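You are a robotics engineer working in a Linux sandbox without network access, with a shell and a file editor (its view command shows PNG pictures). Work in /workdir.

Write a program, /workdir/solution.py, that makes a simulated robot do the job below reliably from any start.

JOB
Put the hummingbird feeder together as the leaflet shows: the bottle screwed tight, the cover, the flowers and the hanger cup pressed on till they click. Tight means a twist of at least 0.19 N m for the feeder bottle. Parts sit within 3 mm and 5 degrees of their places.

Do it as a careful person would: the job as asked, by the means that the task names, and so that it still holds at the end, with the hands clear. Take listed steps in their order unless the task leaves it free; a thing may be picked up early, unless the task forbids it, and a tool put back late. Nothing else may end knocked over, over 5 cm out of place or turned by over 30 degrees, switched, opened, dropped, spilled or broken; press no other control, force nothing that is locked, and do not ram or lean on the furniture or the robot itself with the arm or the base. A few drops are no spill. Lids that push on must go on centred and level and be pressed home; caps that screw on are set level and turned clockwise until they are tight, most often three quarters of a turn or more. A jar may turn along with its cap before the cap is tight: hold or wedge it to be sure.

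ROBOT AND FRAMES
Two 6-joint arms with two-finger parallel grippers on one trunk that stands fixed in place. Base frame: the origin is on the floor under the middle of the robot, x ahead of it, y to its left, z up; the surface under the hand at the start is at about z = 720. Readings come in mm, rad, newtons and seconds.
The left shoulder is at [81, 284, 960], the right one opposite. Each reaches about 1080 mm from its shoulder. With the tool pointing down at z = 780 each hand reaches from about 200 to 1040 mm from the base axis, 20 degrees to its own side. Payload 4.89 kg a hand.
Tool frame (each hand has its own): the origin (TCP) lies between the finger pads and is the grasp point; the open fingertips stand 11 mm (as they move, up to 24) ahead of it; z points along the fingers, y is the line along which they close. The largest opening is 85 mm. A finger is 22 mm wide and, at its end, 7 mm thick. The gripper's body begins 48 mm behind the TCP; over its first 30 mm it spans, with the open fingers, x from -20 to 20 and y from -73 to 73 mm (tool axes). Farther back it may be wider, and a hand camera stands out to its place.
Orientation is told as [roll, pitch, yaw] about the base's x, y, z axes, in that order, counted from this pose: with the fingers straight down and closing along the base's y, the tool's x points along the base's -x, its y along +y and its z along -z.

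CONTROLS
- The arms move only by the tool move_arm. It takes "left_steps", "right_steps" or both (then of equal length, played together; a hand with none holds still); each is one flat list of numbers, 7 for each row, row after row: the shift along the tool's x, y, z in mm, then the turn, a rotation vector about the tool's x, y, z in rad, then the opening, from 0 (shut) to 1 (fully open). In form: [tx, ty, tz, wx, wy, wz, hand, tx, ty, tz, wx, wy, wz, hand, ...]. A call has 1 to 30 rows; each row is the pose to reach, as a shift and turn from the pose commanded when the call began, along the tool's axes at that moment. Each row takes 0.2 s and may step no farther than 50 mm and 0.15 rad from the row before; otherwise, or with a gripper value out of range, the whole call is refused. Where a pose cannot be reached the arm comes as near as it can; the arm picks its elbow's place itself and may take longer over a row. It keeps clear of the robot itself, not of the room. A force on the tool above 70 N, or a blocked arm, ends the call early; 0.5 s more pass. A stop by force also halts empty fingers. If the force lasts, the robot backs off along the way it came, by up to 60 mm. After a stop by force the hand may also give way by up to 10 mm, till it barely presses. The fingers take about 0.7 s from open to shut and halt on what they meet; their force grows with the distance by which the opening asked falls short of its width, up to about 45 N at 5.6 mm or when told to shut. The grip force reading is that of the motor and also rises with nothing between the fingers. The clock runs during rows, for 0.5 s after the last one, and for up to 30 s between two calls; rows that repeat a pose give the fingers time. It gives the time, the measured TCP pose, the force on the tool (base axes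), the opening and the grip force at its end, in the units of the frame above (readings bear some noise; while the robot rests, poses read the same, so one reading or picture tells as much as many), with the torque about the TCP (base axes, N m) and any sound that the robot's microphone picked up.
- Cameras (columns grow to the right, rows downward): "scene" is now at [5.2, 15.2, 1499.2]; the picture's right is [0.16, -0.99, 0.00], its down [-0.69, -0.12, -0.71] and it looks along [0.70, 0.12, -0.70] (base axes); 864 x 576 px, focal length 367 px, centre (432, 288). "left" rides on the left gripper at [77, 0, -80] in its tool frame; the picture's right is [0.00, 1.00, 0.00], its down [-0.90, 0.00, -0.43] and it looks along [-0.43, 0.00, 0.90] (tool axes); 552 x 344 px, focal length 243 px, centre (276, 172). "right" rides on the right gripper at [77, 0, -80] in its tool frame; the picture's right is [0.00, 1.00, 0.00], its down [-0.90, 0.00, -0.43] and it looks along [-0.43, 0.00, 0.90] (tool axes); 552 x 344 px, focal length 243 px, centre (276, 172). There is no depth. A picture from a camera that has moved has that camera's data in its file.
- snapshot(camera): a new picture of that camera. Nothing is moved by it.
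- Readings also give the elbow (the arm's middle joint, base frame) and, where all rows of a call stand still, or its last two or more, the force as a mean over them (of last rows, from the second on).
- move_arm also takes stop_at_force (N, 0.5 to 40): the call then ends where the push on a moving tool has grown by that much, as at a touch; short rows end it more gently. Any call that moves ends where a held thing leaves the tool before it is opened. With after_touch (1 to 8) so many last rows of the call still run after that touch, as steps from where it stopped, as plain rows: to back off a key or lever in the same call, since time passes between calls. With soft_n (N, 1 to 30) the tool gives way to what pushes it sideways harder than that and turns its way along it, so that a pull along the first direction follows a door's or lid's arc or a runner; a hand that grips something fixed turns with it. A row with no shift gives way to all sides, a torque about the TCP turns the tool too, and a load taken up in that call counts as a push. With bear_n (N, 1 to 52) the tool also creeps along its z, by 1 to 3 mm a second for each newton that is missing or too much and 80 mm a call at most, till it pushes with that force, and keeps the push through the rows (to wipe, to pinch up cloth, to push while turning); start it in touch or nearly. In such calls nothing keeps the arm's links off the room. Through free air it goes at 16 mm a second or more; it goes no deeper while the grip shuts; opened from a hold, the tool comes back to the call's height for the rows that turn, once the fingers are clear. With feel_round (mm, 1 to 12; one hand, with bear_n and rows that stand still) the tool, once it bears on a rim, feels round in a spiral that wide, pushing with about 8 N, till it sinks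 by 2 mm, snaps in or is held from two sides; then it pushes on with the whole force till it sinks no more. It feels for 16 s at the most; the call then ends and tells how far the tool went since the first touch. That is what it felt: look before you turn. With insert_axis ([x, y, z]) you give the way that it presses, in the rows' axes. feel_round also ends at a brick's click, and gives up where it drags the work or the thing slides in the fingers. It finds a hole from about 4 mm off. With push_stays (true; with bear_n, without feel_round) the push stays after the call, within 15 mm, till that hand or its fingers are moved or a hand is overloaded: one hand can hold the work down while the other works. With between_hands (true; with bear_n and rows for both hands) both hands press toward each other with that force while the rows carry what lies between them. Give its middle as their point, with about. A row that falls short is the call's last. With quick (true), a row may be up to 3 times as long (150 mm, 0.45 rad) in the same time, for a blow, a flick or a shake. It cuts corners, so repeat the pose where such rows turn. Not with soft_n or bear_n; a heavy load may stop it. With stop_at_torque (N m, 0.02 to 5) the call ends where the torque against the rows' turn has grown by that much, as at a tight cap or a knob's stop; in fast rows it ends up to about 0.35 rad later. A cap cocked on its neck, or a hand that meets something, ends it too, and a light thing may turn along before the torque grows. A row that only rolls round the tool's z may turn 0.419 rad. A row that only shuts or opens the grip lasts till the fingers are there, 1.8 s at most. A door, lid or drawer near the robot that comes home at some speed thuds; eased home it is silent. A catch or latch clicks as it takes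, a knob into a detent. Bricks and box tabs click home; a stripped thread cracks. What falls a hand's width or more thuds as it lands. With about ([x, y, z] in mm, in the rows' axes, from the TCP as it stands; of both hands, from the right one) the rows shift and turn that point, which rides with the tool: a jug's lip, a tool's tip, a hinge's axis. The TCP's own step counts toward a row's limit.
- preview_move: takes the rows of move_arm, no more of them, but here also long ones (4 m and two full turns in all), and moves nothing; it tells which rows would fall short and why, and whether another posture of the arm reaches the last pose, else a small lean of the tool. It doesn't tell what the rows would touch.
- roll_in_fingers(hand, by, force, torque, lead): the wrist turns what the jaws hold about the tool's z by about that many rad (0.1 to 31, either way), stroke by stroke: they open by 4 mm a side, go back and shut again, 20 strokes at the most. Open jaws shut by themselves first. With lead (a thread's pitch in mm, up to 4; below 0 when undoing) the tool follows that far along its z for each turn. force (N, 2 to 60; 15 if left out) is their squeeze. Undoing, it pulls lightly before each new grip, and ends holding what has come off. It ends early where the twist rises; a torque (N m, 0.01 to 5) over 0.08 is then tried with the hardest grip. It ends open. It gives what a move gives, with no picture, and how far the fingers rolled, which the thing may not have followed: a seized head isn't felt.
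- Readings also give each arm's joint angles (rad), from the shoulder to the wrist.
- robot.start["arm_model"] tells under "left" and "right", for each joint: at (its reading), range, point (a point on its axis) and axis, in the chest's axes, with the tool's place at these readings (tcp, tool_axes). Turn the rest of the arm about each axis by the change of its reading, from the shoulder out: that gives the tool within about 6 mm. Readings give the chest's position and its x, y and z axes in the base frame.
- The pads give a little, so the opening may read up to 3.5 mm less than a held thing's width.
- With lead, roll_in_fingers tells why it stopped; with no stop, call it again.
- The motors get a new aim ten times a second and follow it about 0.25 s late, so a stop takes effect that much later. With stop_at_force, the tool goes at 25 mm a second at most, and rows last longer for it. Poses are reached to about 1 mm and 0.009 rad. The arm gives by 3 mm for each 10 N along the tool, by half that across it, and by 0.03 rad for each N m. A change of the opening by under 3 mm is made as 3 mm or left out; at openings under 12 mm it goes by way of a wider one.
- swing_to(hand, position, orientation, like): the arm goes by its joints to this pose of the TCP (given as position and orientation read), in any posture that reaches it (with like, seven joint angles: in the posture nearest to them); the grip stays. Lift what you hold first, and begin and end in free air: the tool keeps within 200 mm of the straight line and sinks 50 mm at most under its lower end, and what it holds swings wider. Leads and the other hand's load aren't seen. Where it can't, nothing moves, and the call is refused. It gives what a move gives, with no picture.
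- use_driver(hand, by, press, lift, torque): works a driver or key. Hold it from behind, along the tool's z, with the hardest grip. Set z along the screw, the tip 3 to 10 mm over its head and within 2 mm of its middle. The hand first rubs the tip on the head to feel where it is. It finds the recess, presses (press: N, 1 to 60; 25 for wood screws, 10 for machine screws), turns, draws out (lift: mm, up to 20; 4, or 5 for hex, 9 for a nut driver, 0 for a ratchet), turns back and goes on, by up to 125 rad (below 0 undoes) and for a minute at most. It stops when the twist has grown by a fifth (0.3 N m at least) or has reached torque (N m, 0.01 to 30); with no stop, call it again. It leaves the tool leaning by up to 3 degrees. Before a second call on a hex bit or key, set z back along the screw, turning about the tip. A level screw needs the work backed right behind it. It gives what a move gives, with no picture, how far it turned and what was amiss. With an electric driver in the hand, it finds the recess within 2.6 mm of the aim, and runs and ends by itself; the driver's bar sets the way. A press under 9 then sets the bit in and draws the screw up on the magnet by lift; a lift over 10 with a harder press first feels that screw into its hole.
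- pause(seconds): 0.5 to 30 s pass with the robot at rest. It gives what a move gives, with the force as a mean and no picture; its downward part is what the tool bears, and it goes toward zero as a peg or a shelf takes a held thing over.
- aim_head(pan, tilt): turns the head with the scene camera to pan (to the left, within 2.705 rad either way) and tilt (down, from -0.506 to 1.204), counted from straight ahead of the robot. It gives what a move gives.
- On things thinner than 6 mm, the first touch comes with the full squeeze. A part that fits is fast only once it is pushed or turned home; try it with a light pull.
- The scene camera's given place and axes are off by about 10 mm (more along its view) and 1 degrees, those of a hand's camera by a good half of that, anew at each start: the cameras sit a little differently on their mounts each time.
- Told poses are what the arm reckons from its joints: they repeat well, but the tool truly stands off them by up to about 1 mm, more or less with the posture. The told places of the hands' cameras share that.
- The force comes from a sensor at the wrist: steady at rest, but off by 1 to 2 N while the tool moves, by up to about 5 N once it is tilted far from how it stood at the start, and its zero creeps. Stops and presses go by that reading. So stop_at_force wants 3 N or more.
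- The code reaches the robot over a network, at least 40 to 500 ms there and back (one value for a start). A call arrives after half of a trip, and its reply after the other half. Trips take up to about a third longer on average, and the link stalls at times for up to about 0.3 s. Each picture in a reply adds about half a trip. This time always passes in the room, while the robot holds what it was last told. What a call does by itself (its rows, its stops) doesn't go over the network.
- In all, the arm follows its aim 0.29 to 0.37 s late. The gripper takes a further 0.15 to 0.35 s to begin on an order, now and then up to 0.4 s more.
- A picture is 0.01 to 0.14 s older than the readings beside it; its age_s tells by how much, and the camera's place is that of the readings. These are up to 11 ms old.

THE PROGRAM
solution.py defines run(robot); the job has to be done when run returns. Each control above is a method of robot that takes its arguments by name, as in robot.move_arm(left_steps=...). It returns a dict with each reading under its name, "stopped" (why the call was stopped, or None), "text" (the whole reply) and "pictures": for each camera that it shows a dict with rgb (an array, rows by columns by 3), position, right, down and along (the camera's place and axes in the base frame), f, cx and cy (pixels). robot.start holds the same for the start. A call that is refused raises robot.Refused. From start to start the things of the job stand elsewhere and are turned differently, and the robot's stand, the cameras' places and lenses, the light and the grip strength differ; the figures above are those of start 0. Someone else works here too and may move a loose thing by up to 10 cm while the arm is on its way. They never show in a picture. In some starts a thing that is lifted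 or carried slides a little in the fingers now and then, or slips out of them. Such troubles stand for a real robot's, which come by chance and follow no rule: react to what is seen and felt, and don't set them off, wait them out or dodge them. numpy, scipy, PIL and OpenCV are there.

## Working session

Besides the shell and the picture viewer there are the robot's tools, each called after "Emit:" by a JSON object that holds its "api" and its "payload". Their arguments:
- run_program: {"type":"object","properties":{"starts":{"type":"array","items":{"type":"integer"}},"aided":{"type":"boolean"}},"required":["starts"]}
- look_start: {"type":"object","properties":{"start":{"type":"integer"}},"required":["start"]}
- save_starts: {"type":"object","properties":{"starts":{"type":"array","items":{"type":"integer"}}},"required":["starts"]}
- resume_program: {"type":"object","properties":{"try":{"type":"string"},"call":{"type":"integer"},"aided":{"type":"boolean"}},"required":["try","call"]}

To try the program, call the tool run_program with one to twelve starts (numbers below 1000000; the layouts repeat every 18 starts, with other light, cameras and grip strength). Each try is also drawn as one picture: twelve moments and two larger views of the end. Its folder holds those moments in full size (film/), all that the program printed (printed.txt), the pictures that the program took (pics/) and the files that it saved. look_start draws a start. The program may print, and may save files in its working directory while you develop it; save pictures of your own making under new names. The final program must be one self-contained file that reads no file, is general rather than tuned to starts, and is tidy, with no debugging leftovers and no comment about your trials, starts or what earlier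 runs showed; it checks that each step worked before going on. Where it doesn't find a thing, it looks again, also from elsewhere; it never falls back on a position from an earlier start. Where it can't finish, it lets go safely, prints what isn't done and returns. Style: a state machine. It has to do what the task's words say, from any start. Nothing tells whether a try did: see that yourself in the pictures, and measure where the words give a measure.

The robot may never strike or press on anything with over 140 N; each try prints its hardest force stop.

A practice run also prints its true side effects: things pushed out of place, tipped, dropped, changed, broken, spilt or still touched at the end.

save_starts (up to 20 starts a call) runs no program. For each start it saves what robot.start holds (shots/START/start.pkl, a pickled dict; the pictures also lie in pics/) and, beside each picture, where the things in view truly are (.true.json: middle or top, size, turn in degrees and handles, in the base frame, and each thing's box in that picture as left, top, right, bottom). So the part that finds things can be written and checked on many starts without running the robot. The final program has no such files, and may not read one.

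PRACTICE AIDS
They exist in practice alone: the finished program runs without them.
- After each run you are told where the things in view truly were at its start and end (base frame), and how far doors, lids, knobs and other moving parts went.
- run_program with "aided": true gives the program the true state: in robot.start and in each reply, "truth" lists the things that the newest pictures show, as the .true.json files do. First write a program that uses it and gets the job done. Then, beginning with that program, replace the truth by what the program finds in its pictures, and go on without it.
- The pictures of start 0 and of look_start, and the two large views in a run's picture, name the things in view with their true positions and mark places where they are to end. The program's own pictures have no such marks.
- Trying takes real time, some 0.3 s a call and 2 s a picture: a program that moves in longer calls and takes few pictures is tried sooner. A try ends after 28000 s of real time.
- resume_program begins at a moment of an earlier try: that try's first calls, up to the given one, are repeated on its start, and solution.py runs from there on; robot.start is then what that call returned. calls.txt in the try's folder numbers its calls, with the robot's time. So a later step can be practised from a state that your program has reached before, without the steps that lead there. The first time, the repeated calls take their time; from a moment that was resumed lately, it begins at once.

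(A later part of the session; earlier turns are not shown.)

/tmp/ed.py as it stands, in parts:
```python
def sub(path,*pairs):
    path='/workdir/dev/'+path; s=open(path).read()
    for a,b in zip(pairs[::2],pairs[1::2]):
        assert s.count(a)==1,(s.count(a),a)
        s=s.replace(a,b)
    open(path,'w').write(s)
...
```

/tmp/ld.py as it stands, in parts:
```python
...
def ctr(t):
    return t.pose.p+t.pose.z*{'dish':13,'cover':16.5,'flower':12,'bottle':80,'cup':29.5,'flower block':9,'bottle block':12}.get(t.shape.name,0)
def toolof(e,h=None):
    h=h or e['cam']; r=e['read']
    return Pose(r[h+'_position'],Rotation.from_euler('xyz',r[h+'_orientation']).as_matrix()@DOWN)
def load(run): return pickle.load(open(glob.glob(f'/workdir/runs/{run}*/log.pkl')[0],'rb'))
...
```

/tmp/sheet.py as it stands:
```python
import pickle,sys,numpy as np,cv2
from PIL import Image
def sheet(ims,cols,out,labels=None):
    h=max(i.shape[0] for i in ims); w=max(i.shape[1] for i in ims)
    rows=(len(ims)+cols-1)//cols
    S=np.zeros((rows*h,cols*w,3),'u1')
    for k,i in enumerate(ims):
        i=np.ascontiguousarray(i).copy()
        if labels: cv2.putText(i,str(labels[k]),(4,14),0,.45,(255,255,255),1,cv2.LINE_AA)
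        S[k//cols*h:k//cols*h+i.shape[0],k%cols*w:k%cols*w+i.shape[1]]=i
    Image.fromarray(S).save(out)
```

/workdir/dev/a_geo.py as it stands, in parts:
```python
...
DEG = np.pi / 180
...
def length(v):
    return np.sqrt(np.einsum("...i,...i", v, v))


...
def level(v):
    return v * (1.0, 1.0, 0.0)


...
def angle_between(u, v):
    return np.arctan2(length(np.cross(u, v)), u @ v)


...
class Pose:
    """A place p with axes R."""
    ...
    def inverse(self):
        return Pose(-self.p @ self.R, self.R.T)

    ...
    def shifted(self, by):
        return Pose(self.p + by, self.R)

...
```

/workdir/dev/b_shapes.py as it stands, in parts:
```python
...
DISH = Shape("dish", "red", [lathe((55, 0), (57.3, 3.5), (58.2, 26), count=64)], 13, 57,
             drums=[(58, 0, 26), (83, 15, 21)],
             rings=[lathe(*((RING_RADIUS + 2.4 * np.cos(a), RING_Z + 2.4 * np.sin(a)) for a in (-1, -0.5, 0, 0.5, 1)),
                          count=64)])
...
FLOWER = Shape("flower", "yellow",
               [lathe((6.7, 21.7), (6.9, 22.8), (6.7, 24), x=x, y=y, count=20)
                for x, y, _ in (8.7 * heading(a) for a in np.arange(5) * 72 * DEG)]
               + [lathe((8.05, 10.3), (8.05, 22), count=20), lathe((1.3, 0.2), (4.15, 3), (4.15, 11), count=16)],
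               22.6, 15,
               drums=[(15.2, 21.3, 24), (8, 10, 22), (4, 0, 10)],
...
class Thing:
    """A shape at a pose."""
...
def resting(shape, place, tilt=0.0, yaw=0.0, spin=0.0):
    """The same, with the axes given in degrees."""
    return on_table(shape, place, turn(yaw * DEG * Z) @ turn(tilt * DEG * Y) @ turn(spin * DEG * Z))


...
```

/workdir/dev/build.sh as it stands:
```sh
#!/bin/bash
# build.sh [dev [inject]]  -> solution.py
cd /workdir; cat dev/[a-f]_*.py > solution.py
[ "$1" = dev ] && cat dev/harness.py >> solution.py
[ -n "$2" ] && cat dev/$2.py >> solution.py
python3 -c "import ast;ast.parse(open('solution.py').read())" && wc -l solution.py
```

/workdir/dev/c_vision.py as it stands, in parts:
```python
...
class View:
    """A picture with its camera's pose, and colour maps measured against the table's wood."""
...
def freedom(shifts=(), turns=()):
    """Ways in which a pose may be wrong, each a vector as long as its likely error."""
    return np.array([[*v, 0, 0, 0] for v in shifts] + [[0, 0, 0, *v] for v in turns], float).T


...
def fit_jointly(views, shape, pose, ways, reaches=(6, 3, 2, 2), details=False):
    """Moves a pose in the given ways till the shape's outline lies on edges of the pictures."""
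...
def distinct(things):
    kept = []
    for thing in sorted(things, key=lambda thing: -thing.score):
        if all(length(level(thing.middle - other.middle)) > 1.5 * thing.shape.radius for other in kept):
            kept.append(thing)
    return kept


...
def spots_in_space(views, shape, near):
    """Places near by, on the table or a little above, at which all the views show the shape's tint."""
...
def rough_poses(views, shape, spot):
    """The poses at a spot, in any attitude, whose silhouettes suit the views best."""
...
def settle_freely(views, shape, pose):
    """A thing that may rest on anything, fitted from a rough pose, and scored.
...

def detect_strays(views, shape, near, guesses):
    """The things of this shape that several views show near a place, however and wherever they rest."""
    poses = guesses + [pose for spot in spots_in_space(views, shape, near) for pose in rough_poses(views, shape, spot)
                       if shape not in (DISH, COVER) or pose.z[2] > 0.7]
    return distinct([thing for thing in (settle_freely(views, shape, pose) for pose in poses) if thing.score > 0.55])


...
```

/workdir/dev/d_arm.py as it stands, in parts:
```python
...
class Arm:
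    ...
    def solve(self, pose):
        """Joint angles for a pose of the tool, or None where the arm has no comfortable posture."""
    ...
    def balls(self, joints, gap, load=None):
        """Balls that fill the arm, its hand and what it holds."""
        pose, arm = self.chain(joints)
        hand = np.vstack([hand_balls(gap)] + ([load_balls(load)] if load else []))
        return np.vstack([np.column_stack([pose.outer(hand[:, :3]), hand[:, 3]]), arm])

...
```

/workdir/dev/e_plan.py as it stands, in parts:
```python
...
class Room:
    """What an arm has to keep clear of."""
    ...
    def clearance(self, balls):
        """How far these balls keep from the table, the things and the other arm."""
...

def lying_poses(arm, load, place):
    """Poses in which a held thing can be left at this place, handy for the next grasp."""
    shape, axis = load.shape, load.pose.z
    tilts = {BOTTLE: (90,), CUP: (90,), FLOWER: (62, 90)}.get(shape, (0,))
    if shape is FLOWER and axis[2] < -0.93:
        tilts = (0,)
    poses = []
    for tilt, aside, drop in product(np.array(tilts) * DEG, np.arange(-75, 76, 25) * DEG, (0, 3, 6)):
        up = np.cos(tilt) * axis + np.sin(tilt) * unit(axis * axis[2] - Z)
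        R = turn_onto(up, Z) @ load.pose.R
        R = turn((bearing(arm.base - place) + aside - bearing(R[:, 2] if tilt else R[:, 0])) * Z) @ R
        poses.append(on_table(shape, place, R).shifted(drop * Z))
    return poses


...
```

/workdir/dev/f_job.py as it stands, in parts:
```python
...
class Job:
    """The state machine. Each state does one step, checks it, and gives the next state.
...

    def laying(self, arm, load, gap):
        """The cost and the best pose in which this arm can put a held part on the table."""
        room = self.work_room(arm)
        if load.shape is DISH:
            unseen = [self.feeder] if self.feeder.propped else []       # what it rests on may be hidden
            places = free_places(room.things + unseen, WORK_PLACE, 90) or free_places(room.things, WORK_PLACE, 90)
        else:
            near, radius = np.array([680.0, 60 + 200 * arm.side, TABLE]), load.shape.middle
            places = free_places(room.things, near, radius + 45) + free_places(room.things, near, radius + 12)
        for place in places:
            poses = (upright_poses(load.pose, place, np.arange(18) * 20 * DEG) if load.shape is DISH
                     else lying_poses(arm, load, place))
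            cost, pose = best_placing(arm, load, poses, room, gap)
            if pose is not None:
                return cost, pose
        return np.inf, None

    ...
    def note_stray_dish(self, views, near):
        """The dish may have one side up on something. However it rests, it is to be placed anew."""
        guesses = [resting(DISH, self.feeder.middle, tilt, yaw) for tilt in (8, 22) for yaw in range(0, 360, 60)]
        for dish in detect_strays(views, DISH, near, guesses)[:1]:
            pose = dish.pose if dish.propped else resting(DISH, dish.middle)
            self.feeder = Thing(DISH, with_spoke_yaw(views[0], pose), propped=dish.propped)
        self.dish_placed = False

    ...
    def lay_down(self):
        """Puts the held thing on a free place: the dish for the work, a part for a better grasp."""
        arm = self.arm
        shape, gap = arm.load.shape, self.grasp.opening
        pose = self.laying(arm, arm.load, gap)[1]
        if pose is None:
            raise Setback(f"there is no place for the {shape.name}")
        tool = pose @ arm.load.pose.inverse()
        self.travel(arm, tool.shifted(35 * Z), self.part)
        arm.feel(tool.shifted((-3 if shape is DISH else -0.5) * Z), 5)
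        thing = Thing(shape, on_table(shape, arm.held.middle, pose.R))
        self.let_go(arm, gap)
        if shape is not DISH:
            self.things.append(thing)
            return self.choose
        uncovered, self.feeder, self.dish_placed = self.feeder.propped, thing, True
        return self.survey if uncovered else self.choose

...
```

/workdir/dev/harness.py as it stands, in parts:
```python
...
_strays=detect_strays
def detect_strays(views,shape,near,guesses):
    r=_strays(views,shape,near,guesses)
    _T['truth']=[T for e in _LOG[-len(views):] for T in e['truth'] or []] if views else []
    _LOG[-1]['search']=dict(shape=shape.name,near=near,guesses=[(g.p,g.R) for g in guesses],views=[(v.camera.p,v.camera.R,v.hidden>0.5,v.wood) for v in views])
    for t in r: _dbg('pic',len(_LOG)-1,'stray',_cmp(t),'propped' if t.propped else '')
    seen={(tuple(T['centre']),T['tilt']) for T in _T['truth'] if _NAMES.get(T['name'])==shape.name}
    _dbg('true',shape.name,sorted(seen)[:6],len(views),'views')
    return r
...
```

```bash
cd /workdir && /tmp/tr 064_start5003 | grep -n -A22 "stray dish" | head -60
```

```text
79:pic 46 stray dish [761. 496. 756.] tilt5.4 s0.60 ERR[-0.2 0. -2.1] truetilt5 propped
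80-true dish [((761.0, 496.0, 758.0), 5)] 4 views
81-STATE choose cpu87
82-STATE approach cpu87
83-pic 47 det cup [765. 578. 744.] tilt92.0 s0.65 ERR[ 0.5 -0.1 0.1] truetilt91
84-STATE pick cpu88
85-133 t447.5 left n12 {'saf': 7} p[815.4, 505.6, 782.7] F[-0.4, -0.1, 0.1] Tz0.02 gap19.2 
86-STATE lift cpu88
87-STATE lay_down cpu88
88-140 t469.1 left n9 {'saf': 5} p[586.9, -144.8, 758.1] F[-0.7, 0.2, 0.9] Tz0.02 gap3.2 STOP 9 
89-STATE survey cpu88
90-145 t481.9 aim_head right n0 {'pan': 0.1, 'tilt': 0.8} p[448.3, -599.6, 1079.6] F[-0.5, 0.0, -0.2] Tz-0.01 gap85.1 
91-map leaflet [1082. 337. 720.] tilt30.0 s0.74 ERR[ -94.3 3.4 -133. ] truetilt0
92-map cover [751. 413. 736.] tilt0.0 s0.93 ERR[-0.2 -0.6 0.5] truetilt0
93-map cup [765. 578. 744.] tilt92.0 s0.84 ERR[-0.4 -0.3 0.1] truetilt92
94-map bottle [990. 15. 748.] tilt90.0 s0.89 ERR[-0.8 0.2 0. ] truetilt90
95-map flower [814. 71. 732.] tilt0.0 s0.92 ERR[-0.7 -0.3 0. ] truetilt0
96-map flower [724. 30. 732.] tilt0.0 s0.92 ERR[ 0.1 -0. 0. ] truetilt0
97-map flower [729. 157. 732.] tilt0.0 s0.93 ERR[-0.7 -0.6 0. ] truetilt0
98-map flower [581. 50. 732.] tilt0.0 s0.91 ERR[-0.7 -0.9 0. ] truetilt0
99-map flower block [775. -65. 729.] tilt0.0 s0.93 ERR[-0. 0.1 0. ] truetilt0
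100-map bottle block [910. -19. 732.] tilt0.0 s0.93 ERR[-0.4 0.6 0. ] truetilt0
101-mount left [ 76.87 -3.4 -72.79] [-0.3496 -0.3523 1.5453]
```

```bash
cd /workdir && sed -n 1,60p dev/sim.py; cat /tmp/ld.py
```

```text
"""Offline planning test: kinematics only, vision replaced by the known layout."""
import os; os.environ['OMP_NUM_THREADS']='1'; os.environ['OPENBLAS_NUM_THREADS']='1'
exec(open('/tmp/ld.py').read())
import json, io, contextlib, copy
cv2.setNumThreads(1)
START=pickle.load(open('/workdir/shots/0/start.pkl','rb'))
class Refused(Exception): pass
class Fake:
    Refused=Refused
    def __init__(s): s.start=copy.copy(START); s.rows=0
    def rep(s,**k): return dict(text='',stopped=None,**k)
    def pause(s,**k): return s.rep()
    def aim_head(s,**k): return s.rep()
    def move_arm(s,**a):
        arm=s.job.arms['right_steps' in a]; rows=np.reshape(a[arm.name+'_steps'],(-1,7)); assert len(rows)<=30
        prev=Pose(); p0=arm.pose
        for r in rows:
            q=Pose(r[:3],turn(r[3:6])); roll=abs((prev.inverse()@q).z[2])>0.99999
            if length(q.p-prev.p)>50 or q.angle_to(prev)>(0.419 if roll else 0.15): raise Refused('step too long')
            if arm.load and length(q.p-prev.p)>1:
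                m=(p0@q@arm.load.pose).outer(arm.load.shape.middle*Z); s.job.carried.append((arm.load.shape.name[:2],m[0],m[2]-TABLE,length(level((p0@q).p-(p0@prev).p)),length(q.p-prev.p)))
            prev=q
        s.rows+=len(rows); p=p0@prev
        global JOINT_LOW,JOINT_HIGH
        lo,hi=JOINT_LOW,JOINT_HIGH; JOINT_LOW,JOINT_HIGH=lo-.25,hi+.3
        j=arm.solve(p); JOINT_LOW,JOINT_HIGH=lo,hi
        if j is None: return dict(s.rep(),stopped='unreachable')
        gap=rows[-1,6]*85
        if gap==0 and s.job.grasp and s.job.state=='pick' or arm.load and gap==0: gap=s.job.grasp.width
        if gap==0 and s.job.state=='take': gap=55
        n=arm.name
        return s.rep(**{n+'_position':p.p,n+'_orientation':Rotation.from_matrix(p.R@DOWN).as_euler('xyz'),n+'_finger_gap':gap,n+'_joint angles':np.insert(j,2,0)})
BLANK=dict(START['pictures']['left']); _V=View(BLANK,told(BLANK))
def look(arm):
    v=object.__new__(View); v.__dict__=dict(_V.__dict__,camera=arm.pose@arm.mount)
    return v.without([arm.pose.outer(s) for s in finger_solids(arm.gap)],3)
Arm.look=look
def feel(arm,goal,force,step=5):
    arm.move(goal.shifted(6*Z) if force==5 and step==2 else goal); return False
Arm.feel=feel
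class SimJob(Job):
    def survey(s):
        for arm in s.arms: s.park(arm); arm.calibrated=True; arm.set_gap(85)
        if s.feeder is None:
            s.feeder=s.layout[0]; s.things=s.layout[1:]; s.dish_placed=is_good_place(s.feeder.pose.p,s.things)
        else: s.setbacks=99
        return s.choose
    def look_for_part(s,arm,reach): return True
    def refit(s,view,pose): return Fit(pose,1,1,0)
    def look_at_load(s,arm,just_gripped=False): return arm.look().without(solids_of(arm.held),3)
    def track_feeder(s,view,slack=8):
        v=s.without_mounted(view,BOTTLE,CUP); seen=v.shows(v.project(s.feeder.pose.outer(np.vstack([circle(RING_RADIUS,RING_Z),circle(58,26)])))).mean()
        if slack==8 and s.state=='mount': s.seen.append((s.arm.load.shape.name[0:2],round(seen,2)))
        return True if seen>.17 or s.tight else None
    def spot_feeder(s,view): return True
    def push_in(s,arm,tool_at):
        arm.move(tool_at(FITTINGS[arm.load.shape].seated))
        if arm.load.shape is CUP:
            o=s.other(arm); s.state='take'; ok=s.take_bottle(o); s.state='mount'
            s.note=f"cup:{arm.name[0]}{bearing(arm.pose.z)/DEG:.0f}/{angle_between(arm.pose.z,-Z)/DEG:.0f} "+(f"hold{bearing(o.pose.z)/DEG:.0f}/{angle_between(o.pose.z,-Z)/DEG:.0f} j{o.joints.round(1)}" if ok else "NOHOLD")
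import pickle,sys,time
sys.path.insert(0,'/tmp')
from sheet import sheet
import glob
for f in sorted(glob.glob('/workdir/dev/[a-f]_*.py')): exec(compile(open(f).read(),f,'exec'))
def told(pic):
    A=np.stack([pic['right'],pic['down'],pic['along']],1); u,_,vt=np.linalg.svd(A); return Pose(pic['position'],u@vt)
NAMES={'feeder dish':DISH,'feeder cover':COVER,'feeder flower':FLOWER,'feeder bottle':BOTTLE,'hanger cup':CUP,'flower block':RACK,'bottle block':BLOCK,'leaflet':LEAFLET}
def drawn(view,things,s=1,hid=True):
    im=cv2.resize(view.rgb.astype('u1'),None,fx=s,fy=s,interpolation=cv2.INTER_CUBIC)
    if hid:
        cs,_=cv2.findContours(cv2.resize(view.hidden,None,fx=s,fy=s).astype('u1'),cv2.RETR_LIST,cv2.CHAIN_APPROX_NONE); cv2.drawContours(im,cs,-1,(255,0,255),1)
    for t in things:
        for sol in [t.shape.solids]+[[h] for h in t.shape.holes]:
            o,n=outline(view,sol,t.pose)
            for p in (view.project(t.pose.outer(o))+.5)*s-.5: cv2.circle(im,tuple(np.round(p).astype(int).clip(-999,9999)),0,(0,255,255),-1)
        cv2.putText(im,f'{t.shape.name[:3]}{t.score:.2f}',tuple((view.project(t.middle)*s+8).astype(int)),0,.35,(0,0,255),1)
    return im
def ctr(t):
    return t.pose.p+t.pose.z*{'dish':13,'cover':16.5,'flower':12,'bottle':80,'cup':29.5,'flower block':9,'bottle block':12}.get(t.shape.name,0)
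def toolof(e,h=None):
    h=h or e['cam']; r=e['read']
    return Pose(r[h+'_position'],Rotation.from_euler('xyz',r[h+'_orientation']).as_matrix()@DOWN)
def load(run): return pickle.load(open(glob.glob(f'/workdir/runs/{run}*/log.pkl')[0],'rb'))
SH={s.name:s for s in (DISH,COVER,FLOWER,BOTTLE,CUP,RACK,BLOCK,LEAFLET)}
def show(e,s=1,box=None):
    v=View(e['pic'],Pose(*e['camera']) if 'camera' in e else told(e['pic']),[0,0,0])
    im=drawn(v,[Thing(SH[n],Pose(p,R)) for n,p,R in e['notes']] if 'camera' in e else [],s)
    if box: x,y,w,h=box; im=im[y*s:(y+h)*s,x*s:(x+w)*s]
    return im
```

```bash
cd /workdir && sed -n 60,126p dev/sim.py | cut -c1-220 | head -70; cat > /tmp/nop.py <<'EOF'
exec(open('/tmp/ld.py').read())
import copy
L=load('064_start6002'); e=L[55]
tool=toolof(e); n,p,R=e['notes'][0]
ld=Thing(FLOWER,tool.inverse()@Pose(p,R))
print('load',ld.pose.p.round(1),ld.pose.z.round(3),'slant',np.degrees(np.arccos(ld.pose.z[2])),'toolz',tool.z.round(2),e['read']['right_finger_gap'])
class F: start=copy.copy(pickle.load(open('/workdir/shots/0/start.pkl','rb')))
job=Job(F); arm=job.arms[1]; job.link.readings.update(e['read'])
room=Room([],job.arms[0].balls(job.arms[0].solve(job.arms[0].parking),85))
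for gap in (24,29):
  for pose in lying_poses(arm,ld,np.array([680,-140,720.])):
    t=pose@ld.pose.inverse(); j=arm.solve(t)
    print(gap,round(angle_between(pose.z,Z)/DEG),pose.p[2].round(1),t.z.round(2),j is not None, j is not None and round(room.clearance(arm.balls(j,gap)),1)) if t.z[2]<-.3 and gap==29 else None
EOF
python3 /tmp/nop.py
```

```text
            s.note=f"cup:{arm.name[0]}{bearing(arm.pose.z)/DEG:.0f}/{angle_between(arm.pose.z,-Z)/DEG:.0f} "+(f"hold{bearing(o.pose.z)/DEG:.0f}/{angle_between(o.pose.z,-Z)/DEG:.0f} j{o.joints.round(1)}" if ok else "NOHOL
            if ok: o.set_gap(85); o.move(o.pose.shifted(-90*o.pose.z)); s.park(o)
        return True
    def measure_bottle(s,arm):
        arm.opening=85; s.travel(arm,s.over_bottle(arm,BOTTLE_START+BOTTLE_TOP+60,0)); return BOTTLE_SEAT
    def turn_bottle(s,arm,h):
        arm.opening=72; arm.move(s.over_bottle(arm,h+124,0)); return .35,18
    def inspect(s):
        s.done=True
        global overlaps
        o=overlaps; overlaps=lambda *a:[(1,None)]
        try: return Job.inspect(s)
        finally: overlaps=o
    def lay_down(s):
        n=s.arm.load.shape; s.lays.append(n.name[:2]); r=Job.lay_down(s)
        if n is FLOWER:
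            t=s.things[-1]; t.pose=resting(FLOWER,t.middle,62.5 if t.tilt>.3 else 0,bearing(t.pose.z)/DEG)
        return r
for _n in ('survey','choose','approach','pick','lift','release','lay_down','mount','screw','inspect','recover','finish'):
    def _w(n,f):
        def g(s): s.state=n; s.log.append(n); return f(s)
        g.__name__=n; return g
    setattr(SimJob,_n,_w(_n,getattr(SimJob,_n)))
def layout(n):
    T=json.load(open(glob.glob(f'/workdir/shots/{n}/pics/*scene*.true.json')[0]))
    if isinstance(T,dict): T=T.get('things',T)
    out=[]
    for t in T:
        sh=NAMES.get(t['name'])
        if sh is None or sh is LEAFLET: continue
        tilt=t['tilt']; yaw=t['yaw']+({BOTTLE:-90,CUP:-90,FLOWER:90}.get(sh,0) if tilt%180 else 0)
        th=Thing(sh,resting(sh,np.array(t['centre']),tilt,yaw)); th.pose=th.pose.shifted(level(t['centre']-ctr(th))); out.append(th)
    if not any(t.shape is CUP for t in out): out.append(Thing(CUP,resting(CUP,np.array([640,600,0.]),92,30)))
    out.append(Thing(LEAFLET,resting(LEAFLET,np.array([1110,480,0.]),30,0)))
    return sorted(out,key=lambda t:t.shape is not DISH)
def rand_layout(seed):
    g=np.random.default_rng(seed); U=g.uniform; out=[Thing(LEAFLET,resting(LEAFLET,np.array([U(1030,1190),U(330,600),0.]),30,U(-10,10)))]
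    rx,ry=U(665,825),U(-215,-15)
    out.append(Thing(RACK,resting(RACK,np.array([rx,ry,0]),0,-90))); out.append(Thing(BLOCK,resting(BLOCK,np.array([rx+135,ry+45,0]),0,0)))
    for sh,xs,ys in [(DISH,(600,950),(0,330)),(COVER,(560,980),(230,600)),(BOTTLE,(680,1060),(-340,420)),(CUP,(540,920),(150,620))]+[(FLOWER,(520,1040),(-340,400))]*4:
        while True:
            tilt={BOTTLE:90,CUP:g.choice([92]*7+[0,56,128]),FLOWER:g.choice([0]*7+[62.5,62.5,180])}.get(sh,0)
            p=np.array([U(*xs),U(*ys),0])
            if g.random()<.15: p+=U(30,100)*heading(U(0,7))
            t=Thing(sh,resting(sh,p,tilt,U(0,360))); pts=load_balls(t)[:,:3]
            if all(o.distance(pts).min()>(20 if o.shape is LEAFLET else 4) and t.distance(o.middle[None])>0 for o in out) and p[0]>500: break
        out.append(t)
    return sorted(out,key=lambda t:t.shape is not DISH)
def sim(things):
    f=Fake(); j=SimJob(f); f.job=j; j.layout=things; j.log=[]; j.carried=[]; j.seen=[]; j.lays=[]; j.done=False
    buf=io.StringIO(); t=time.process_time()
    with contextlib.redirect_stdout(buf): j.run()
    bad=[l for l in buf.getvalue().split('\n') if ':' in l and 'not done' not in l]
    j.text=f"{'ok ' if j.done and not bad else 'BAD'} cpu{time.process_time()-t:.0f} rows{f.rows} at{j.feeder.pose.p[:2].round().astype(int)} lays:{','.join(j.lays)} low:{[x for x in j.seen if x[1]<.3]} {bad[:1] or ''}"
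    for nm in ('bo','cu'):
        c=np.array([r[1:] for r in j.carried if r[0]==nm])
        if len(c): j.text+=f' {nm}:x{c[:,0].min():.0f} h{c[:,1].max():.0f} L{c[:,3].sum():.0f} risk{(c[:,3]*np.exp(-(c[:,0]-440)/(.5*c[:,1]+1.5*c[:,2]))).sum():.0f}'
    if bad and j.part: j.text+=f' part {j.part.shape.name} {j.part.middle.round()} tilt{j.part.tilt/DEG:.0f} dir{bearing(j.part.pose.z)/DEG:.0f}'
    j.text+=' '+getattr(j,'note','')
    j.text=j.text.replace('np.float64','')
    return j
def one(n): return f'{n} '+sim(layout(n) if n<18 else rand_layout(n)).text
if __name__=='__main__':
    if len(sys.argv)>2: exec(sys.argv[2])
    import multiprocessing as mp
    with mp.Pool(2) as P:
        for r in P.imap(one,eval(sys.argv[1])): print(r,flush=True)
load [0.9 0.2 9.7] [-0.587  0.002  0.81 ] slant 35.92359343793802 toolz [ 0.6  -0.25 -0.76] 16.5
29 90 735.5 [-0.51  0.63 -0.59] True -30.1
29 90 738.5 [-0.51  0.63 -0.59] True -21.1
29 90 741.5 [-0.51  0.63 -0.59] True -12.1
29 90 735.5 [-0.73  0.35 -0.59] True -30.1
29 90 738.5 [-0.73  0.35 -0.59] True -21.1
29 90 741.5 [-0.73  0.35 -0.59] True -12.1
29 90 735.5 [-0.81  0.01 -0.59] False False
29 90 738.5 [-0.81  0.01 -0.59] False False
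29 90 741.5 [-0.81  0.01 -0.59] False False
29 90 735.5 [-0.74 -0.33 -0.59] False False
29 90 738.5 [-0.74 -0.33 -0.59] False False
29 90 741.5 [-0.74 -0.33 -0.59] False False
29 90 735.5 [-0.53 -0.61 -0.59] False False
29 90 738.5 [-0.53 -0.61 -0.59] False False
29 90 741.5 [-0.53 -0.61 -0.59] False False
29 90 735.5 [-0.22 -0.78 -0.59] True -30.1
29 90 738.5 [-0.22 -0.78 -0.59] True -21.1
29 90 741.5 [-0.22 -0.78 -0.59] True -12.1
29 90 735.5 [ 0.13 -0.8  -0.59] True -30.1
29 90 738.5 [ 0.13 -0.8  -0.59] True -21.1
29 90 741.5 [ 0.13 -0.8  -0.59] True -12.1
```

```bash
cd /workdir && /tmp/tr 064_start5003 | sed -n '36,80p' | grep -v "^map\|^mount"; grep -n "def unit" -A4 dev/a_geo.py; cat /tmp/ed.py
```

```text
STATE search cpu63
pic 24 feeder False dish [756. 523. 733.] tilt0.0 s0.83 ERR[ -5.3 27.3 -25. ] truetilt5 yaw-52.0 
pic 25 feeder False dish [756. 523. 733.] tilt0.0 s0.83 ERR[ -5.3 27.3 -25. ] truetilt5 yaw-52.0 
pic 26 feeder False dish [756. 523. 733.] tilt0.0 s0.83 ERR[ -5.3 27.3 -25. ] truetilt5 yaw-52.0 
pic 27 feeder False dish [756. 523. 733.] tilt0.0 s0.83 ERR[ -5.3 27.3 -25. ] truetilt5 yaw-52.0 
true dish [((761.0, 496.0, 758.0), 5)] 4 views
STATE choose cpu66
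STATE approach cpu66
pic 29 det dish [770. 498. 733.] tilt0.0 s0.73 ERR[ 9.3 1.7 -25. ] truetilt5
pic 29 det cover [751. 414. 736.] tilt0.0 s0.89 ERR[-0.4 0.2 0.5] truetilt0
pic 29 det cup [764. 578. 744.] tilt92.0 s0.73 ERR[ 0.1 -0.3 0.1] truetilt91
STATE choose cpu67
STATE approach cpu67
pic 30 det cup [764. 578. 744.] tilt92.0 s0.63 ERR[0.5 0.1 0.1] truetilt91
pic 31 det dish [768. 498. 733.] tilt0.0 s0.72 ERR[ 6.8 2.2 -25. ] truetilt5
pic 31 det cover [751. 414. 736.] tilt0.0 s0.89 ERR[-0.3 0.1 0.5] truetilt0
pic 31 det cup [764. 578. 744.] tilt92.0 s0.63 ERR[ 0.2 -0.1 0.1] truetilt91
PRINT approach: the dish does not show as it did
STATE recover cpu68
STATE survey cpu68
92 t316.1 aim_head right n0 {'pan': 0.1, 'tilt': 0.8} p[451.0, -601.3, 1077.3] F[-1.0, 0.5, 0.0] Tz-0.01 gap85.1 
STATE search cpu84
pic 43 feeder False dish [762. 501. 733.] tilt0.0 s0.83 ERR[ 0.9 4.7 -25. ] truetilt5 yaw-19.0 
pic 44 feeder False dish [762. 501. 733.] tilt0.0 s0.83 ERR[ 0.9 4.7 -25. ] truetilt5 yaw-19.0 
pic 45 feeder False dish [762. 501. 733.] tilt0.0 s0.83 ERR[ 0.9 4.7 -25. ] truetilt5 yaw-19.0 
pic 46 feeder False dish [762. 501. 733.] tilt0.0 s0.83 ERR[ 0.9 4.7 -25. ] truetilt5 yaw-19.0 
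pic 46 stray dish [761. 496. 756.] tilt5.4 s0.60 ERR[-0.2 0. -2.1] truetilt5 propped
true dish [((761.0, 496.0, 758.0), 5)] 4 views
29:def unit(v):
30-    return v / (length(v)[..., None] + 1e-12)
31-
32-
33-def level(v):
def sub(path,*pairs):
    path='/workdir/dev/'+path; s=open(path).read()
    for a,b in zip(pairs[::2],pairs[1::2]):
        assert s.count(a)==1,(s.count(a),a)
        s=s.replace(a,b)
    open(path,'w').write(s)
def between(path,a,b,new):
    path='/workdir/dev/'+path; s=open(path).read(); i=s.index(a); j=s.index(b,i+1) if b else len(s)
    open(path,'w').write(s[:i]+new+s[j:])
```

```bash
cd /workdir && cat > /tmp/sd.py <<'EOF'
import os; os.environ['OMP_NUM_THREADS']='1'
exec(open('/tmp/ld.py').read())
def views_of(L,i):
    S=L[i]['search']; vs=[]
    for e,(p,R,hid,wood) in zip(L[i-len(S['views'])+1:i+1],S['views']):
        v=View(e['pic'],Pose(p,R),wood); v.hidden=hid.astype(v.hidden.dtype); vs.append(v)
    return S,vs
def one(run):
    L=load(run); out=[]
    for i,e in enumerate(L):
        if e.get('search',{}).get('shape')=='dish':
            S,vs=views_of(L,i)
            T=[T for x in L[i-3:i+1] for T in x['truth'] or [] if T['name']=='feeder dish'][0]
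            poses=[Pose(*g) for g in S['guesses']]+[pose for spot in spots_in_space(vs,DISH,S['near']) for pose in rough_poses(vs,DISH,spot) if pose.z[2]>0.7]
            res=[]
            for pose in poses:
                t=settle_freely(vs,DISH,pose)
                sup=fit_jointly(vs,DISH,t.pose,freedom(.01*np.eye(3)),(2,)).support
                res.append((round(float(length(ctr(t)-T['centre']))),round(t.score,2),round(float(sup),2)))
            out.append(f"{run} {i} z{T['centre'][2]} tilt{T['tilt']} n{len(poses)} good {sorted([r for r in res if r[0]<5],key=lambda r:-r[1])[:2]} x{sum(r[0]<5 for r in res)} bad {sorted([r for r in res if r[0]>=5],key=lambda r:-r[2])[:2]}".replace('np.float64',''))
    return out
import multiprocessing as mp
with mp.Pool(2) as P:
    for r in P.imap(one,[os.path.basename(x) for x in sorted(glob.glob('/workdir/runs/06[34]_*'))]): print(*r,sep='\n')
EOF
python3 /tmp/sd.py
```

```text
063_start5003 27 z741.0 tilt8 n18 good [(2, (0.62), 0.58), (2, (0.61), 0.58)] x11 bad [(7, 0.0, 0.2), (26, 0.0, 0.16)]

063_start6002 28 z768.0 tilt20 n16 good [(1, (0.81), 0.84), (1, (0.81), 0.84)] x3 bad [(10, (0.51), 0.27), (20, (0.43), 0.18)]
063_start6002 54 z768.0 tilt20 n17 good [(1, (0.8), 0.83), (1, (0.8), 0.83)] x3 bad [(25, (0.4), 0.18), (25, (0.39), 0.17)]
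063_start6003 27 z740.0 tilt8 n20 good [(1, (0.68), 0.67), (1, (0.68), 0.66)] x15 bad [(5, (0.49), 0.29), (69, (0.29), 0.11)]
063_start6004 27 z733.0 tilt0 n14 good [(2, (0.59), 0.56), (2, (0.59), 0.56)] x8 bad [(7, 0.0, 0.26), (9, 0.0, 0.25)]
063_start6005 27 z743.0 tilt11 n13 good [(2, (0.69), 0.75), (2, (0.69), 0.75)] x12 bad [(19, (0.37), 0.14)]
064_start5003 27 z758.0 tilt5 n19 good [] x0 bad [(29, (0.34), 0.15), (29, (0.35), 0.15)]
064_start5003 46 z758.0 tilt5 n19 good [(2, (0.6), 0.57), (2, (0.6), 0.57)] x11 bad [(5, (0.41), 0.21), (33, (0.35), 0.13)]
064_start6002 27 z745.0 tilt14 n15 good [(1, (0.79), 0.8), (1, (0.79), 0.8)] x15 bad []
064_start6003 27 z740.0 tilt8 n20 good [(2, (0.69), 0.67), (2, (0.69), 0.67)] x15 bad [(10, 0.0, 0.26), (7, 0.0, 0.22)]
064_start6004 27 z733.0 tilt0 n18 good [(2, (0.6), 0.58), (2, (0.6), 0.57)] x6 bad [(129, 0.0, 0.4), (128, 0.0, 0.39)]
064_start6005 27 z743.0 tilt11 n13 good [(2, (0.67), 0.71), (2, (0.67), 0.71)] x13 bad []
064_start6006 27 z733.0 tilt0 n18 good [(1, (0.73), 0.7), (1, (0.72), 0.7)] x14 bad [(12, (0.53), 0.33), (148, (0.31), 0.1)]
```

```bash
cd /workdir && cat > /tmp/sd2.py <<'EOF'
exec(open('/tmp/sd.py').read().split('def one')[0])
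def one(run):
    L=load(run); out=[]
    for i,e in enumerate(L):
        if e.get('search',{}).get('shape')=='dish':
            S,vs=views_of(L,i)
            T=[T for x in L[i-3:i+1] for T in x['truth'] or [] if T['name']=='feeder dish'][0]
            g0=Pose(*S['guesses'][0]); mid=g0.p+13*g0.z
            spots=spots_in_space(vs,DISH,S['near'])
            sets={'old':[Pose(*g) for g in S['guesses']],'rough':[pose for spot in spots for pose in rough_poses(vs,DISH,spot) if pose.z[2]>0.7],
                  'up':[resting(DISH,p).shifted(z*Z) for p in [mid,S['near']] for z in (0,15,30)]}
            s=f"{run} {i} z{T['centre'][2]} tilt{T['tilt']} spots{[round(float(length(p-T['centre']))) for p in spots]} mid{length(level(mid-T['centre'])):.0f} near{length(level(S['near']-T['centre'])):.0f}"
            for name,poses in sets.items():
              for coarse in (0,1):
                n=0
                for pose in poses:
                    if coarse: pose=fit_jointly(vs,DISH,pose,freedom(15*np.eye(3),[.2*X,.2*Y]),(26,16)).pose
                    n+=length(ctr(settle_freely(vs,DISH,pose))-T['centre'])<4
                s+=f' {name}{"C"*coarse}:{n}/{len(poses)}'
            out.append(s)
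    return out
import multiprocessing as mp
with mp.Pool(2) as P:
    for r in P.imap(one,[os.path.basename(x) for x in sorted(glob.glob('/workdir/runs/06[34]_*'))]): print(*r,sep='\n')
EOF
python3 /tmp/sd2.py
```

```text
063_start5003 27 z741.0 tilt8 spots[53, 42, 146] mid0 near8 old:11/12 oldC:12/12 rough:0/6 roughC:0/6 up:6/6 upC:6/6

063_start6002 28 z768.0 tilt20 spots[11, 83] mid21 near27 old:0/12 oldC:10/12 rough:3/4 roughC:3/4 up:0/6 upC:6/6
063_start6002 54 z768.0 tilt20 spots[10, 82] mid26 near26 old:0/12 oldC:9/12 rough:3/5 roughC:3/5 up:0/6 upC:6/6
063_start6003 27 z740.0 tilt8 spots[14, 96, 85] mid1 near20 old:11/12 oldC:12/12 rough:4/8 roughC:4/8 up:3/6 upC:6/6
063_start6004 27 z733.0 tilt0 spots[19, 106] mid1 near6 old:6/12 oldC:12/12 rough:2/2 roughC:2/2 up:4/6 upC:6/6
063_start6005 27 z743.0 tilt11 spots[30] mid3 near6 old:12/12 oldC:12/12 rough:0/1 roughC:1/1 up:6/6 upC:6/6
064_start5003 27 z758.0 tilt5 spots[46, 55, 114] mid28 near10 old:0/12 oldC:3/12 rough:0/7 roughC:1/7 up:2/6 upC:3/6
064_start5003 46 z758.0 tilt5 spots[50, 50, 118] mid5 near5 old:11/12 oldC:12/12 rough:0/7 roughC:0/7 up:6/6 upC:6/6
064_start6002 27 z745.0 tilt14 spots[6] mid3 near97 old:12/12 oldC:12/12 rough:3/3 roughC:3/3 up:3/6 upC:3/6
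064_start6003 27 z740.0 tilt8 spots[12, 92, 86] mid1 near14 old:11/12 oldC:12/12 rough:4/8 roughC:5/8 up:6/6 upC:6/6
064_start6004 27 z733.0 tilt0 spots[56, 44, 146] mid1 near7 old:6/12 oldC:12/12 rough:0/6 roughC:0/6 up:4/6 upC:6/6
064_start6005 27 z743.0 tilt11 spots[15] mid2 near5 old:12/12 oldC:12/12 rough:1/1 roughC:1/1 up:6/6 upC:6/6
064_start6006 27 z733.0 tilt0 spots[7, 143, 84] mid1 near3 old:11/12 oldC:12/12 rough:3/6 roughC:3/6 up:4/6 upC:6/6
```

```bash
cd /workdir && cat > /tmp/e4.py <<'EOF'
exec(open('/tmp/ed.py').read())
sub('f_job.py',
'''        guesses = [resting(DISH, self.feeder.middle, tilt, yaw) for tilt in (8, 22) for yaw in range(0, 360, 60)]
        for dish in detect_strays(views, DISH, near, guesses)[:1]:
''','''        ways = freedom(15 * np.eye(3), [0.2 * X, 0.2 * Y])
        guesses = [fit_jointly(views, DISH, resting(DISH, place).shifted(z * Z), ways, (26, 16)).pose
                   for place in (self.feeder.middle, near) for z in (0, 15, 30)]
        for dish in detect_strays(views, DISH, near, guesses, 0.48)[:1]:
''',
'''    def laying(self, arm, load, gap):
''','''    def laying(self, arm, load, gap, leeway=0):
''',
'''                     else lying_poses(arm, load, place))
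''','''                     else lying_poses(arm, load, place, leeway))
''',
'''        pose = self.laying(arm, arm.load, gap)[1]
        if pose is None:
''','''        poses = (self.laying(arm, arm.load, gap, leeway)[1] for leeway in (0, 6, 12, 25, 50))
        pose = next((pose for pose in poses if pose is not None), None)
        if pose is None:
''')
sub('c_vision.py',
'def detect_strays(views, shape, near, guesses):','def detect_strays(views, shape, near, guesses, least=0.55):',
'''    return distinct([thing for thing in (settle_freely(views, shape, pose) for pose in poses) if thing.score > 0.55])
''','''    return distinct([thing for thing in (settle_freely(views, shape, pose) for pose in poses) if thing.score > least])
''')
sub('e_plan.py',
'''def lying_poses(arm, load, place):
    """Poses in which a held thing can be left at this place, handy for the next grasp."""
''','''def lying_poses(arm, load, place, leeway):
    """Poses in which a held thing can be left at this place, handy for the next grasp.

    With leeway, the hand may stay more upright than that by so many degrees.
    """
''',
'''    for tilt, aside, drop in product(np.array(tilts) * DEG, np.arange(-75, 76, 25) * DEG, (0, 3, 6)):
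''','''    for tilt, aside, drop in product((np.array(tilts) + leeway) * DEG, np.arange(-75, 76, 25) * DEG, (0, 3, 6)):
''')
sub('harness.py','def detect_strays(views,shape,near,guesses):\n    r=_strays(views,shape,near,guesses)','def detect_strays(views,shape,near,guesses,*a):\n    r=_strays(views,shape,near,guesses,*a)')
EOF
python3 /tmp/e4.py; cat >> /tmp/nop.py <<'EOF'
EOF
sed -i 's/^for gap in (24,29):/for gap,lee in ((29,0),(29,6),(29,12)):/; s/np.array(\[680,-140,720.\]))/np.array([680,-140,720.]),lee)[21:24]/' /tmp/nop.py; python3 /tmp/nop.py; python3 dev/sim.py "list(range(100,140))" | cut -c1-150 | grep -v " ok " ; echo done
```

```text
load [0.9 0.2 9.7] [-0.587  0.002  0.81 ] slant 35.92359343793802 toolz [ 0.6  -0.25 -0.76] 16.5
29 90 735.5 [-0.51  0.63 -0.59] True -30.1
29 90 738.5 [-0.51  0.63 -0.59] True -21.1
29 90 741.5 [-0.51  0.63 -0.59] True -12.1
29 96 737.8 [-0.47  0.58 -0.67] True 3.5
29 96 740.8 [-0.47  0.58 -0.67] True 12.5
29 96 743.8 [-0.47  0.58 -0.67] True 21.5
29 102 740.0 [-0.42  0.52 -0.74] True 9.2
29 102 743.0 [-0.42  0.52 -0.74] True 18.2
29 102 746.0 [-0.42  0.52 -0.74] True 27.2
104 BAD cpu4 rows563 at[540  20] lays:di low:[] ['choose: no hand can take the flower'] part flower [1031.  -41.  734.] tilt63 dir-126 
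114 BAD cpu4 rows468 at[700 120] lays:di low:[] ['choose: no hand can take the flower'] part flower [1113. -303.  734.] tilt63 dir-127 
done
```

```bash
cd /workdir && cp dev/[a-f]_*.py versions/v12/ && dev/build.sh dev
```

```text
2250 solution.py
```

Emit:
{"api": "run_program", "payload": {"starts": [5011,6002,6007,6019,6025,6037], "aided": true}}

```text
start 5011: the program ran to its end; ended at 753 s after 324 calls; force stops 0; side effects: none; picture: runs/065_start5011/film.png
truly, at the start (base frame, mm): feeder dish middle [715.0, 197.0, 733.0], turned 88.0 degrees; feeder cover middle [737.0, 383.0, 736.0], turned 30.0 degrees; feeder flower middle [864.0, 276.0, 732.0], turned 54.0 degrees; feeder flower middle [786.0, 57.0, 732.0], turned 145.0 degrees; feeder flower middle [672.0, -41.0, 729.0], turned -28.0 degrees; feeder flower middle [796.0, -141.0, 732.0], turned -63.0 degrees; feeder bottle middle [958.0, 153.0, 748.0], turned -63.0 degrees; hanger cup middle [701.0, 607.0, 744.0], turned -135.0 degrees; flower block middle [716.0, -45.0, 729.0], turned -93.0 degrees
truly, at the end (base frame, mm): feeder dish middle [715.0, 194.0, 733.0], turned 86.0 degrees; feeder cover middle [715.0, 194.0, 756.0], turned 26.0 degrees; feeder flower middle [676.0, 207.0, 754.0], turned 46.0 degrees; feeder flower middle [754.0, 180.0, 754.0], turned 148.0 degrees; feeder flower middle [728.0, 233.0, 754.0], turned -22.0 degrees; feeder flower middle [702.0, 155.0, 754.0], turned 20.0 degrees; feeder bottle middle [715.0, 194.0, 831.0], turned 81.0 degrees; hanger cup middle [715.0, 194.0, 931.0], turned 165.0 degrees
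the cover is pressed home
the flower is pressed home
the flower is pressed home
the flower is pressed home
the flower is pressed home
the bottle is in the collar
the bottle took 3.0 turns and 0.35 N m; it stands +0.1 mm off its seat
mount: the cup has slipped out of the fingers
the cup is pressed home
the feeder is put together

start 6002: the program ran to its end; ended at 648 s after 269 calls; force stops 0; side effects: none; picture: runs/065_start6002/film.png
truly, at the start (base frame, mm): feeder dish middle [678.0, 305.0, 733.0], turned 107.0 degrees; feeder cover middle [910.0, 396.0, 736.0], turned 71.0 degrees; feeder flower middle [883.0, 41.0, 732.0], turned 91.0 degrees; feeder flower middle [739.0, -87.0, 732.0], turned 47.0 degrees; feeder flower middle [1022.0, 233.0, 732.0], turned 122.0 degrees; feeder flower middle [886.0, -94.0, 732.0], turned 55.0 degrees; feeder bottle middle [737.0, 33.0, 748.0], turned 11.0 degrees; hanger cup middle [855.0, 532.0, 744.0], turned -114.0 degrees; flower block middle [825.0, -15.0, 729.0], turned -90.0 degrees; bottle block middle [960.0, 30.0, 732.0], turned -90.0 degrees
truly, at the end (base frame, mm): feeder dish middle [643.0, 217.0, 733.0], turned 98.0 degrees; feeder cover middle [643.0, 217.0, 756.0], turned 68.0 degrees; feeder flower middle [658.0, 179.0, 754.0], turned 44.0 degrees; feeder flower middle [605.0, 202.0, 754.0], turned 45.0 degrees; feeder flower middle [627.0, 255.0, 754.0], turned -76.0 degrees; feeder flower middle [681.0, 233.0, 754.0], turned 62.0 degrees; feeder bottle middle [643.0, 217.0, 831.0], turned -94.0 degrees; hanger cup middle [643.0, 217.0, 931.0], turned 89.0 degrees
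the cover is pressed home
the flower is pressed home
the flower is pressed home
the flower is pressed home
the flower is pressed home
the bottle is in the collar
the bottle took 3.0 turns and 0.34 N m; it stands -0.1 mm off its seat
the cup is pressed home
the feeder is put together

start 6007: the program ran to its end; ended at 773 s after 308 calls; force stops 0; side effects: none; picture: runs/065_start6007/film.png
truly, at the start (base frame, mm): feeder dish middle [927.0, 114.0, 733.0], turned -169.0 degrees; feeder cover middle [713.0, 323.0, 736.0], turned 102.0 degrees; feeder flower middle [743.0, 76.0, 732.0], turned 13.0 degrees; feeder flower middle [968.0, -197.0, 732.0], turned 59.0 degrees; feeder flower middle [742.0, -117.0, 732.0], turned 74.0 degrees; feeder flower middle [789.0, -12.0, 732.0], turned 94.0 degrees; feeder bottle middle [731.0, -310.0, 748.0], turned -78.0 degrees; hanger cup middle [908.0, 309.0, 744.0], turned 32.0 degrees; flower block middle [665.0, -100.0, 729.0], turned -106.0 degrees; bottle block middle [910.0, -70.0, 732.0], turned -90.0 degrees
truly, at the end (base frame, mm): feeder dish middle [622.0, 139.0, 733.0], turned 178.0 degrees; feeder cover middle [622.0, 139.0, 756.0], turned 88.0 degrees; feeder flower middle [650.0, 109.0, 754.0], turned 1.0 degrees; feeder flower middle [652.0, 167.0, 754.0], turned 76.0 degrees; feeder flower middle [594.0, 169.0, 754.0], turned -113.0 degrees; feeder flower middle [592.0, 111.0, 754.0], turned 102.0 degrees; feeder bottle middle [622.0, 139.0, 831.0], turned -99.0 degrees; hanger cup middle [622.0, 139.0, 931.0], turned -90.0 degrees
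the cover is pressed home
the flower is pressed home
the flower is pressed home
the flower is pressed home
the flower is pressed home
the bottle is in the collar
the bottle took 3.0 turns and 0.35 N m; it stands +0.4 mm off its seat
the cup is pressed home
the feeder is put together

start 6019: the program ran to its end; ended at 732 s after 263 calls; force stops 0; side effects: none; picture: runs/065_start6019/film.png
truly, at the start (base frame, mm): feeder dish middle [715.0, 197.0, 733.0], turned 88.0 degrees; feeder cover middle [737.0, 383.0, 736.0], turned 30.0 degrees; feeder flower middle [864.0, 276.0, 732.0], turned 54.0 degrees; feeder flower middle [786.0, 57.0, 732.0], turned 145.0 degrees; feeder flower middle [672.0, -41.0, 729.0], turned -28.0 degrees; feeder flower middle [796.0, -141.0, 732.0], turned -63.0 degrees; feeder bottle middle [958.0, 153.0, 748.0], turned -63.0 degrees; hanger cup middle [701.0, 607.0, 744.0], turned -135.0 degrees; flower block middle [716.0, -45.0, 729.0], turned -93.0 degrees
truly, at the end (base frame, mm): feeder dish middle [717.0, 196.0, 733.0], turned 88.0 degrees; feeder cover middle [717.0, 196.0, 756.0], turned 28.0 degrees; feeder flower middle [730.0, 236.0, 754.0], turned 109.0 degrees; feeder flower middle [756.0, 184.0, 754.0], turned 149.0 degrees; feeder flower middle [705.0, 157.0, 754.0], turned -38.0 degrees; feeder flower middle [678.0, 209.0, 754.0], turned -113.0 degrees; feeder bottle middle [717.0, 196.0, 831.0], turned 88.0 degrees; hanger cup middle [717.0, 196.0, 931.0], turned 90.0 degrees
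the cover is pressed home
the flower is pressed home
the flower is pressed home
the flower is pressed home
the flower is pressed home
the bottle is in the collar
the bottle took 3.0 turns and 0.35 N m; it stands -0.9 mm off its seat
the cup is pressed home
the feeder is put together

start 6025: the program ran to its end; ended at 833 s after 337 calls; force stops 0; side effects: none; picture: runs/065_start6025/film.png
truly, at the start (base frame, mm): feeder dish middle [927.0, 115.0, 733.0], turned -169.0 degrees; feeder cover middle [713.0, 323.0, 736.0], turned 102.0 degrees; feeder flower middle [743.0, 76.0, 732.0], turned 13.0 degrees; feeder flower middle [968.0, -197.0, 732.0], turned 59.0 degrees; feeder flower middle [742.0, -117.0, 732.0], turned 74.0 degrees; feeder flower middle [789.0, -11.0, 732.0], turned 94.0 degrees; feeder bottle middle [731.0, -310.0, 748.0], turned -78.0 degrees; hanger cup middle [908.0, 309.0, 744.0], turned 32.0 degrees; flower block middle [665.0, -99.0, 729.0], turned -106.0 degrees
truly, at the end (base frame, mm): feeder dish middle [623.0, 141.0, 733.0], turned 178.0 degrees; feeder cover middle [623.0, 141.0, 756.0], turned 88.0 degrees; feeder flower middle [650.0, 111.0, 754.0], turned -87.0 degrees; feeder flower middle [653.0, 169.0, 754.0], turned 46.0 degrees; feeder flower middle [595.0, 171.0, 754.0], turned -112.0 degrees; feeder flower middle [593.0, 113.0, 754.0], turned 118.0 degrees; feeder bottle middle [623.0, 141.0, 831.0], turned -97.0 degrees; hanger cup middle [623.0, 141.0, 931.0], turned -90.0 degrees
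the cover is pressed home
the flower is pressed home
the flower is pressed home
the flower is pressed home
the flower is pressed home
the bottle is in the collar
the bottle took 3.0 turns and 0.34 N m; it stands -0.3 mm off its seat
the cup is pressed home
the feeder is put together

start 6037: the program ran to its end; ended at 914 s after 347 calls; force stops 0; side effects: none; picture: runs/065_start6037/film.png
truly, at the start (base frame, mm): feeder dish middle [715.0, 197.0, 733.0], turned 88.0 degrees; feeder cover middle [737.0, 383.0, 736.0], turned 30.0 degrees; feeder flower middle [864.0, 276.0, 732.0], turned 54.0 degrees; feeder flower middle [786.0, 57.0, 732.0], turned 145.0 degrees; feeder flower middle [672.0, -41.0, 729.0], turned -28.0 degrees; feeder flower middle [796.0, -141.0, 732.0], turned -63.0 degrees; feeder bottle middle [958.0, 153.0, 748.0], turned -63.0 degrees; hanger cup middle [701.0, 607.0, 744.0], turned -135.0 degrees; flower block middle [716.0, -45.0, 729.0], turned -93.0 degrees
truly, at the end (base frame, mm): feeder dish middle [714.0, 198.0, 733.0], turned 86.0 degrees; feeder cover middle [714.0, 198.0, 756.0], turned 26.0 degrees; feeder flower middle [753.0, 185.0, 754.0], turned 46.0 degrees; feeder flower middle [727.0, 237.0, 754.0], turned 5.0 degrees; feeder flower middle [701.0, 159.0, 754.0], turned -39.0 degrees; feeder flower middle [675.0, 211.0, 754.0], turned -115.0 degrees; feeder bottle middle [714.0, 198.0, 831.0], turned 82.0 degrees; hanger cup middle [714.0, 198.0, 931.0], turned 90.0 degrees
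the cover is pressed home
the flower is pressed home
pick: the flower is not between the fingers
the flower is pressed home
the flower is pressed home
the flower is pressed home
the bottle is in the collar
the bottle took 3.0 turns and 0.35 N m; it stands -0.6 mm off its seat
the cup is pressed home
the feeder is put together
```

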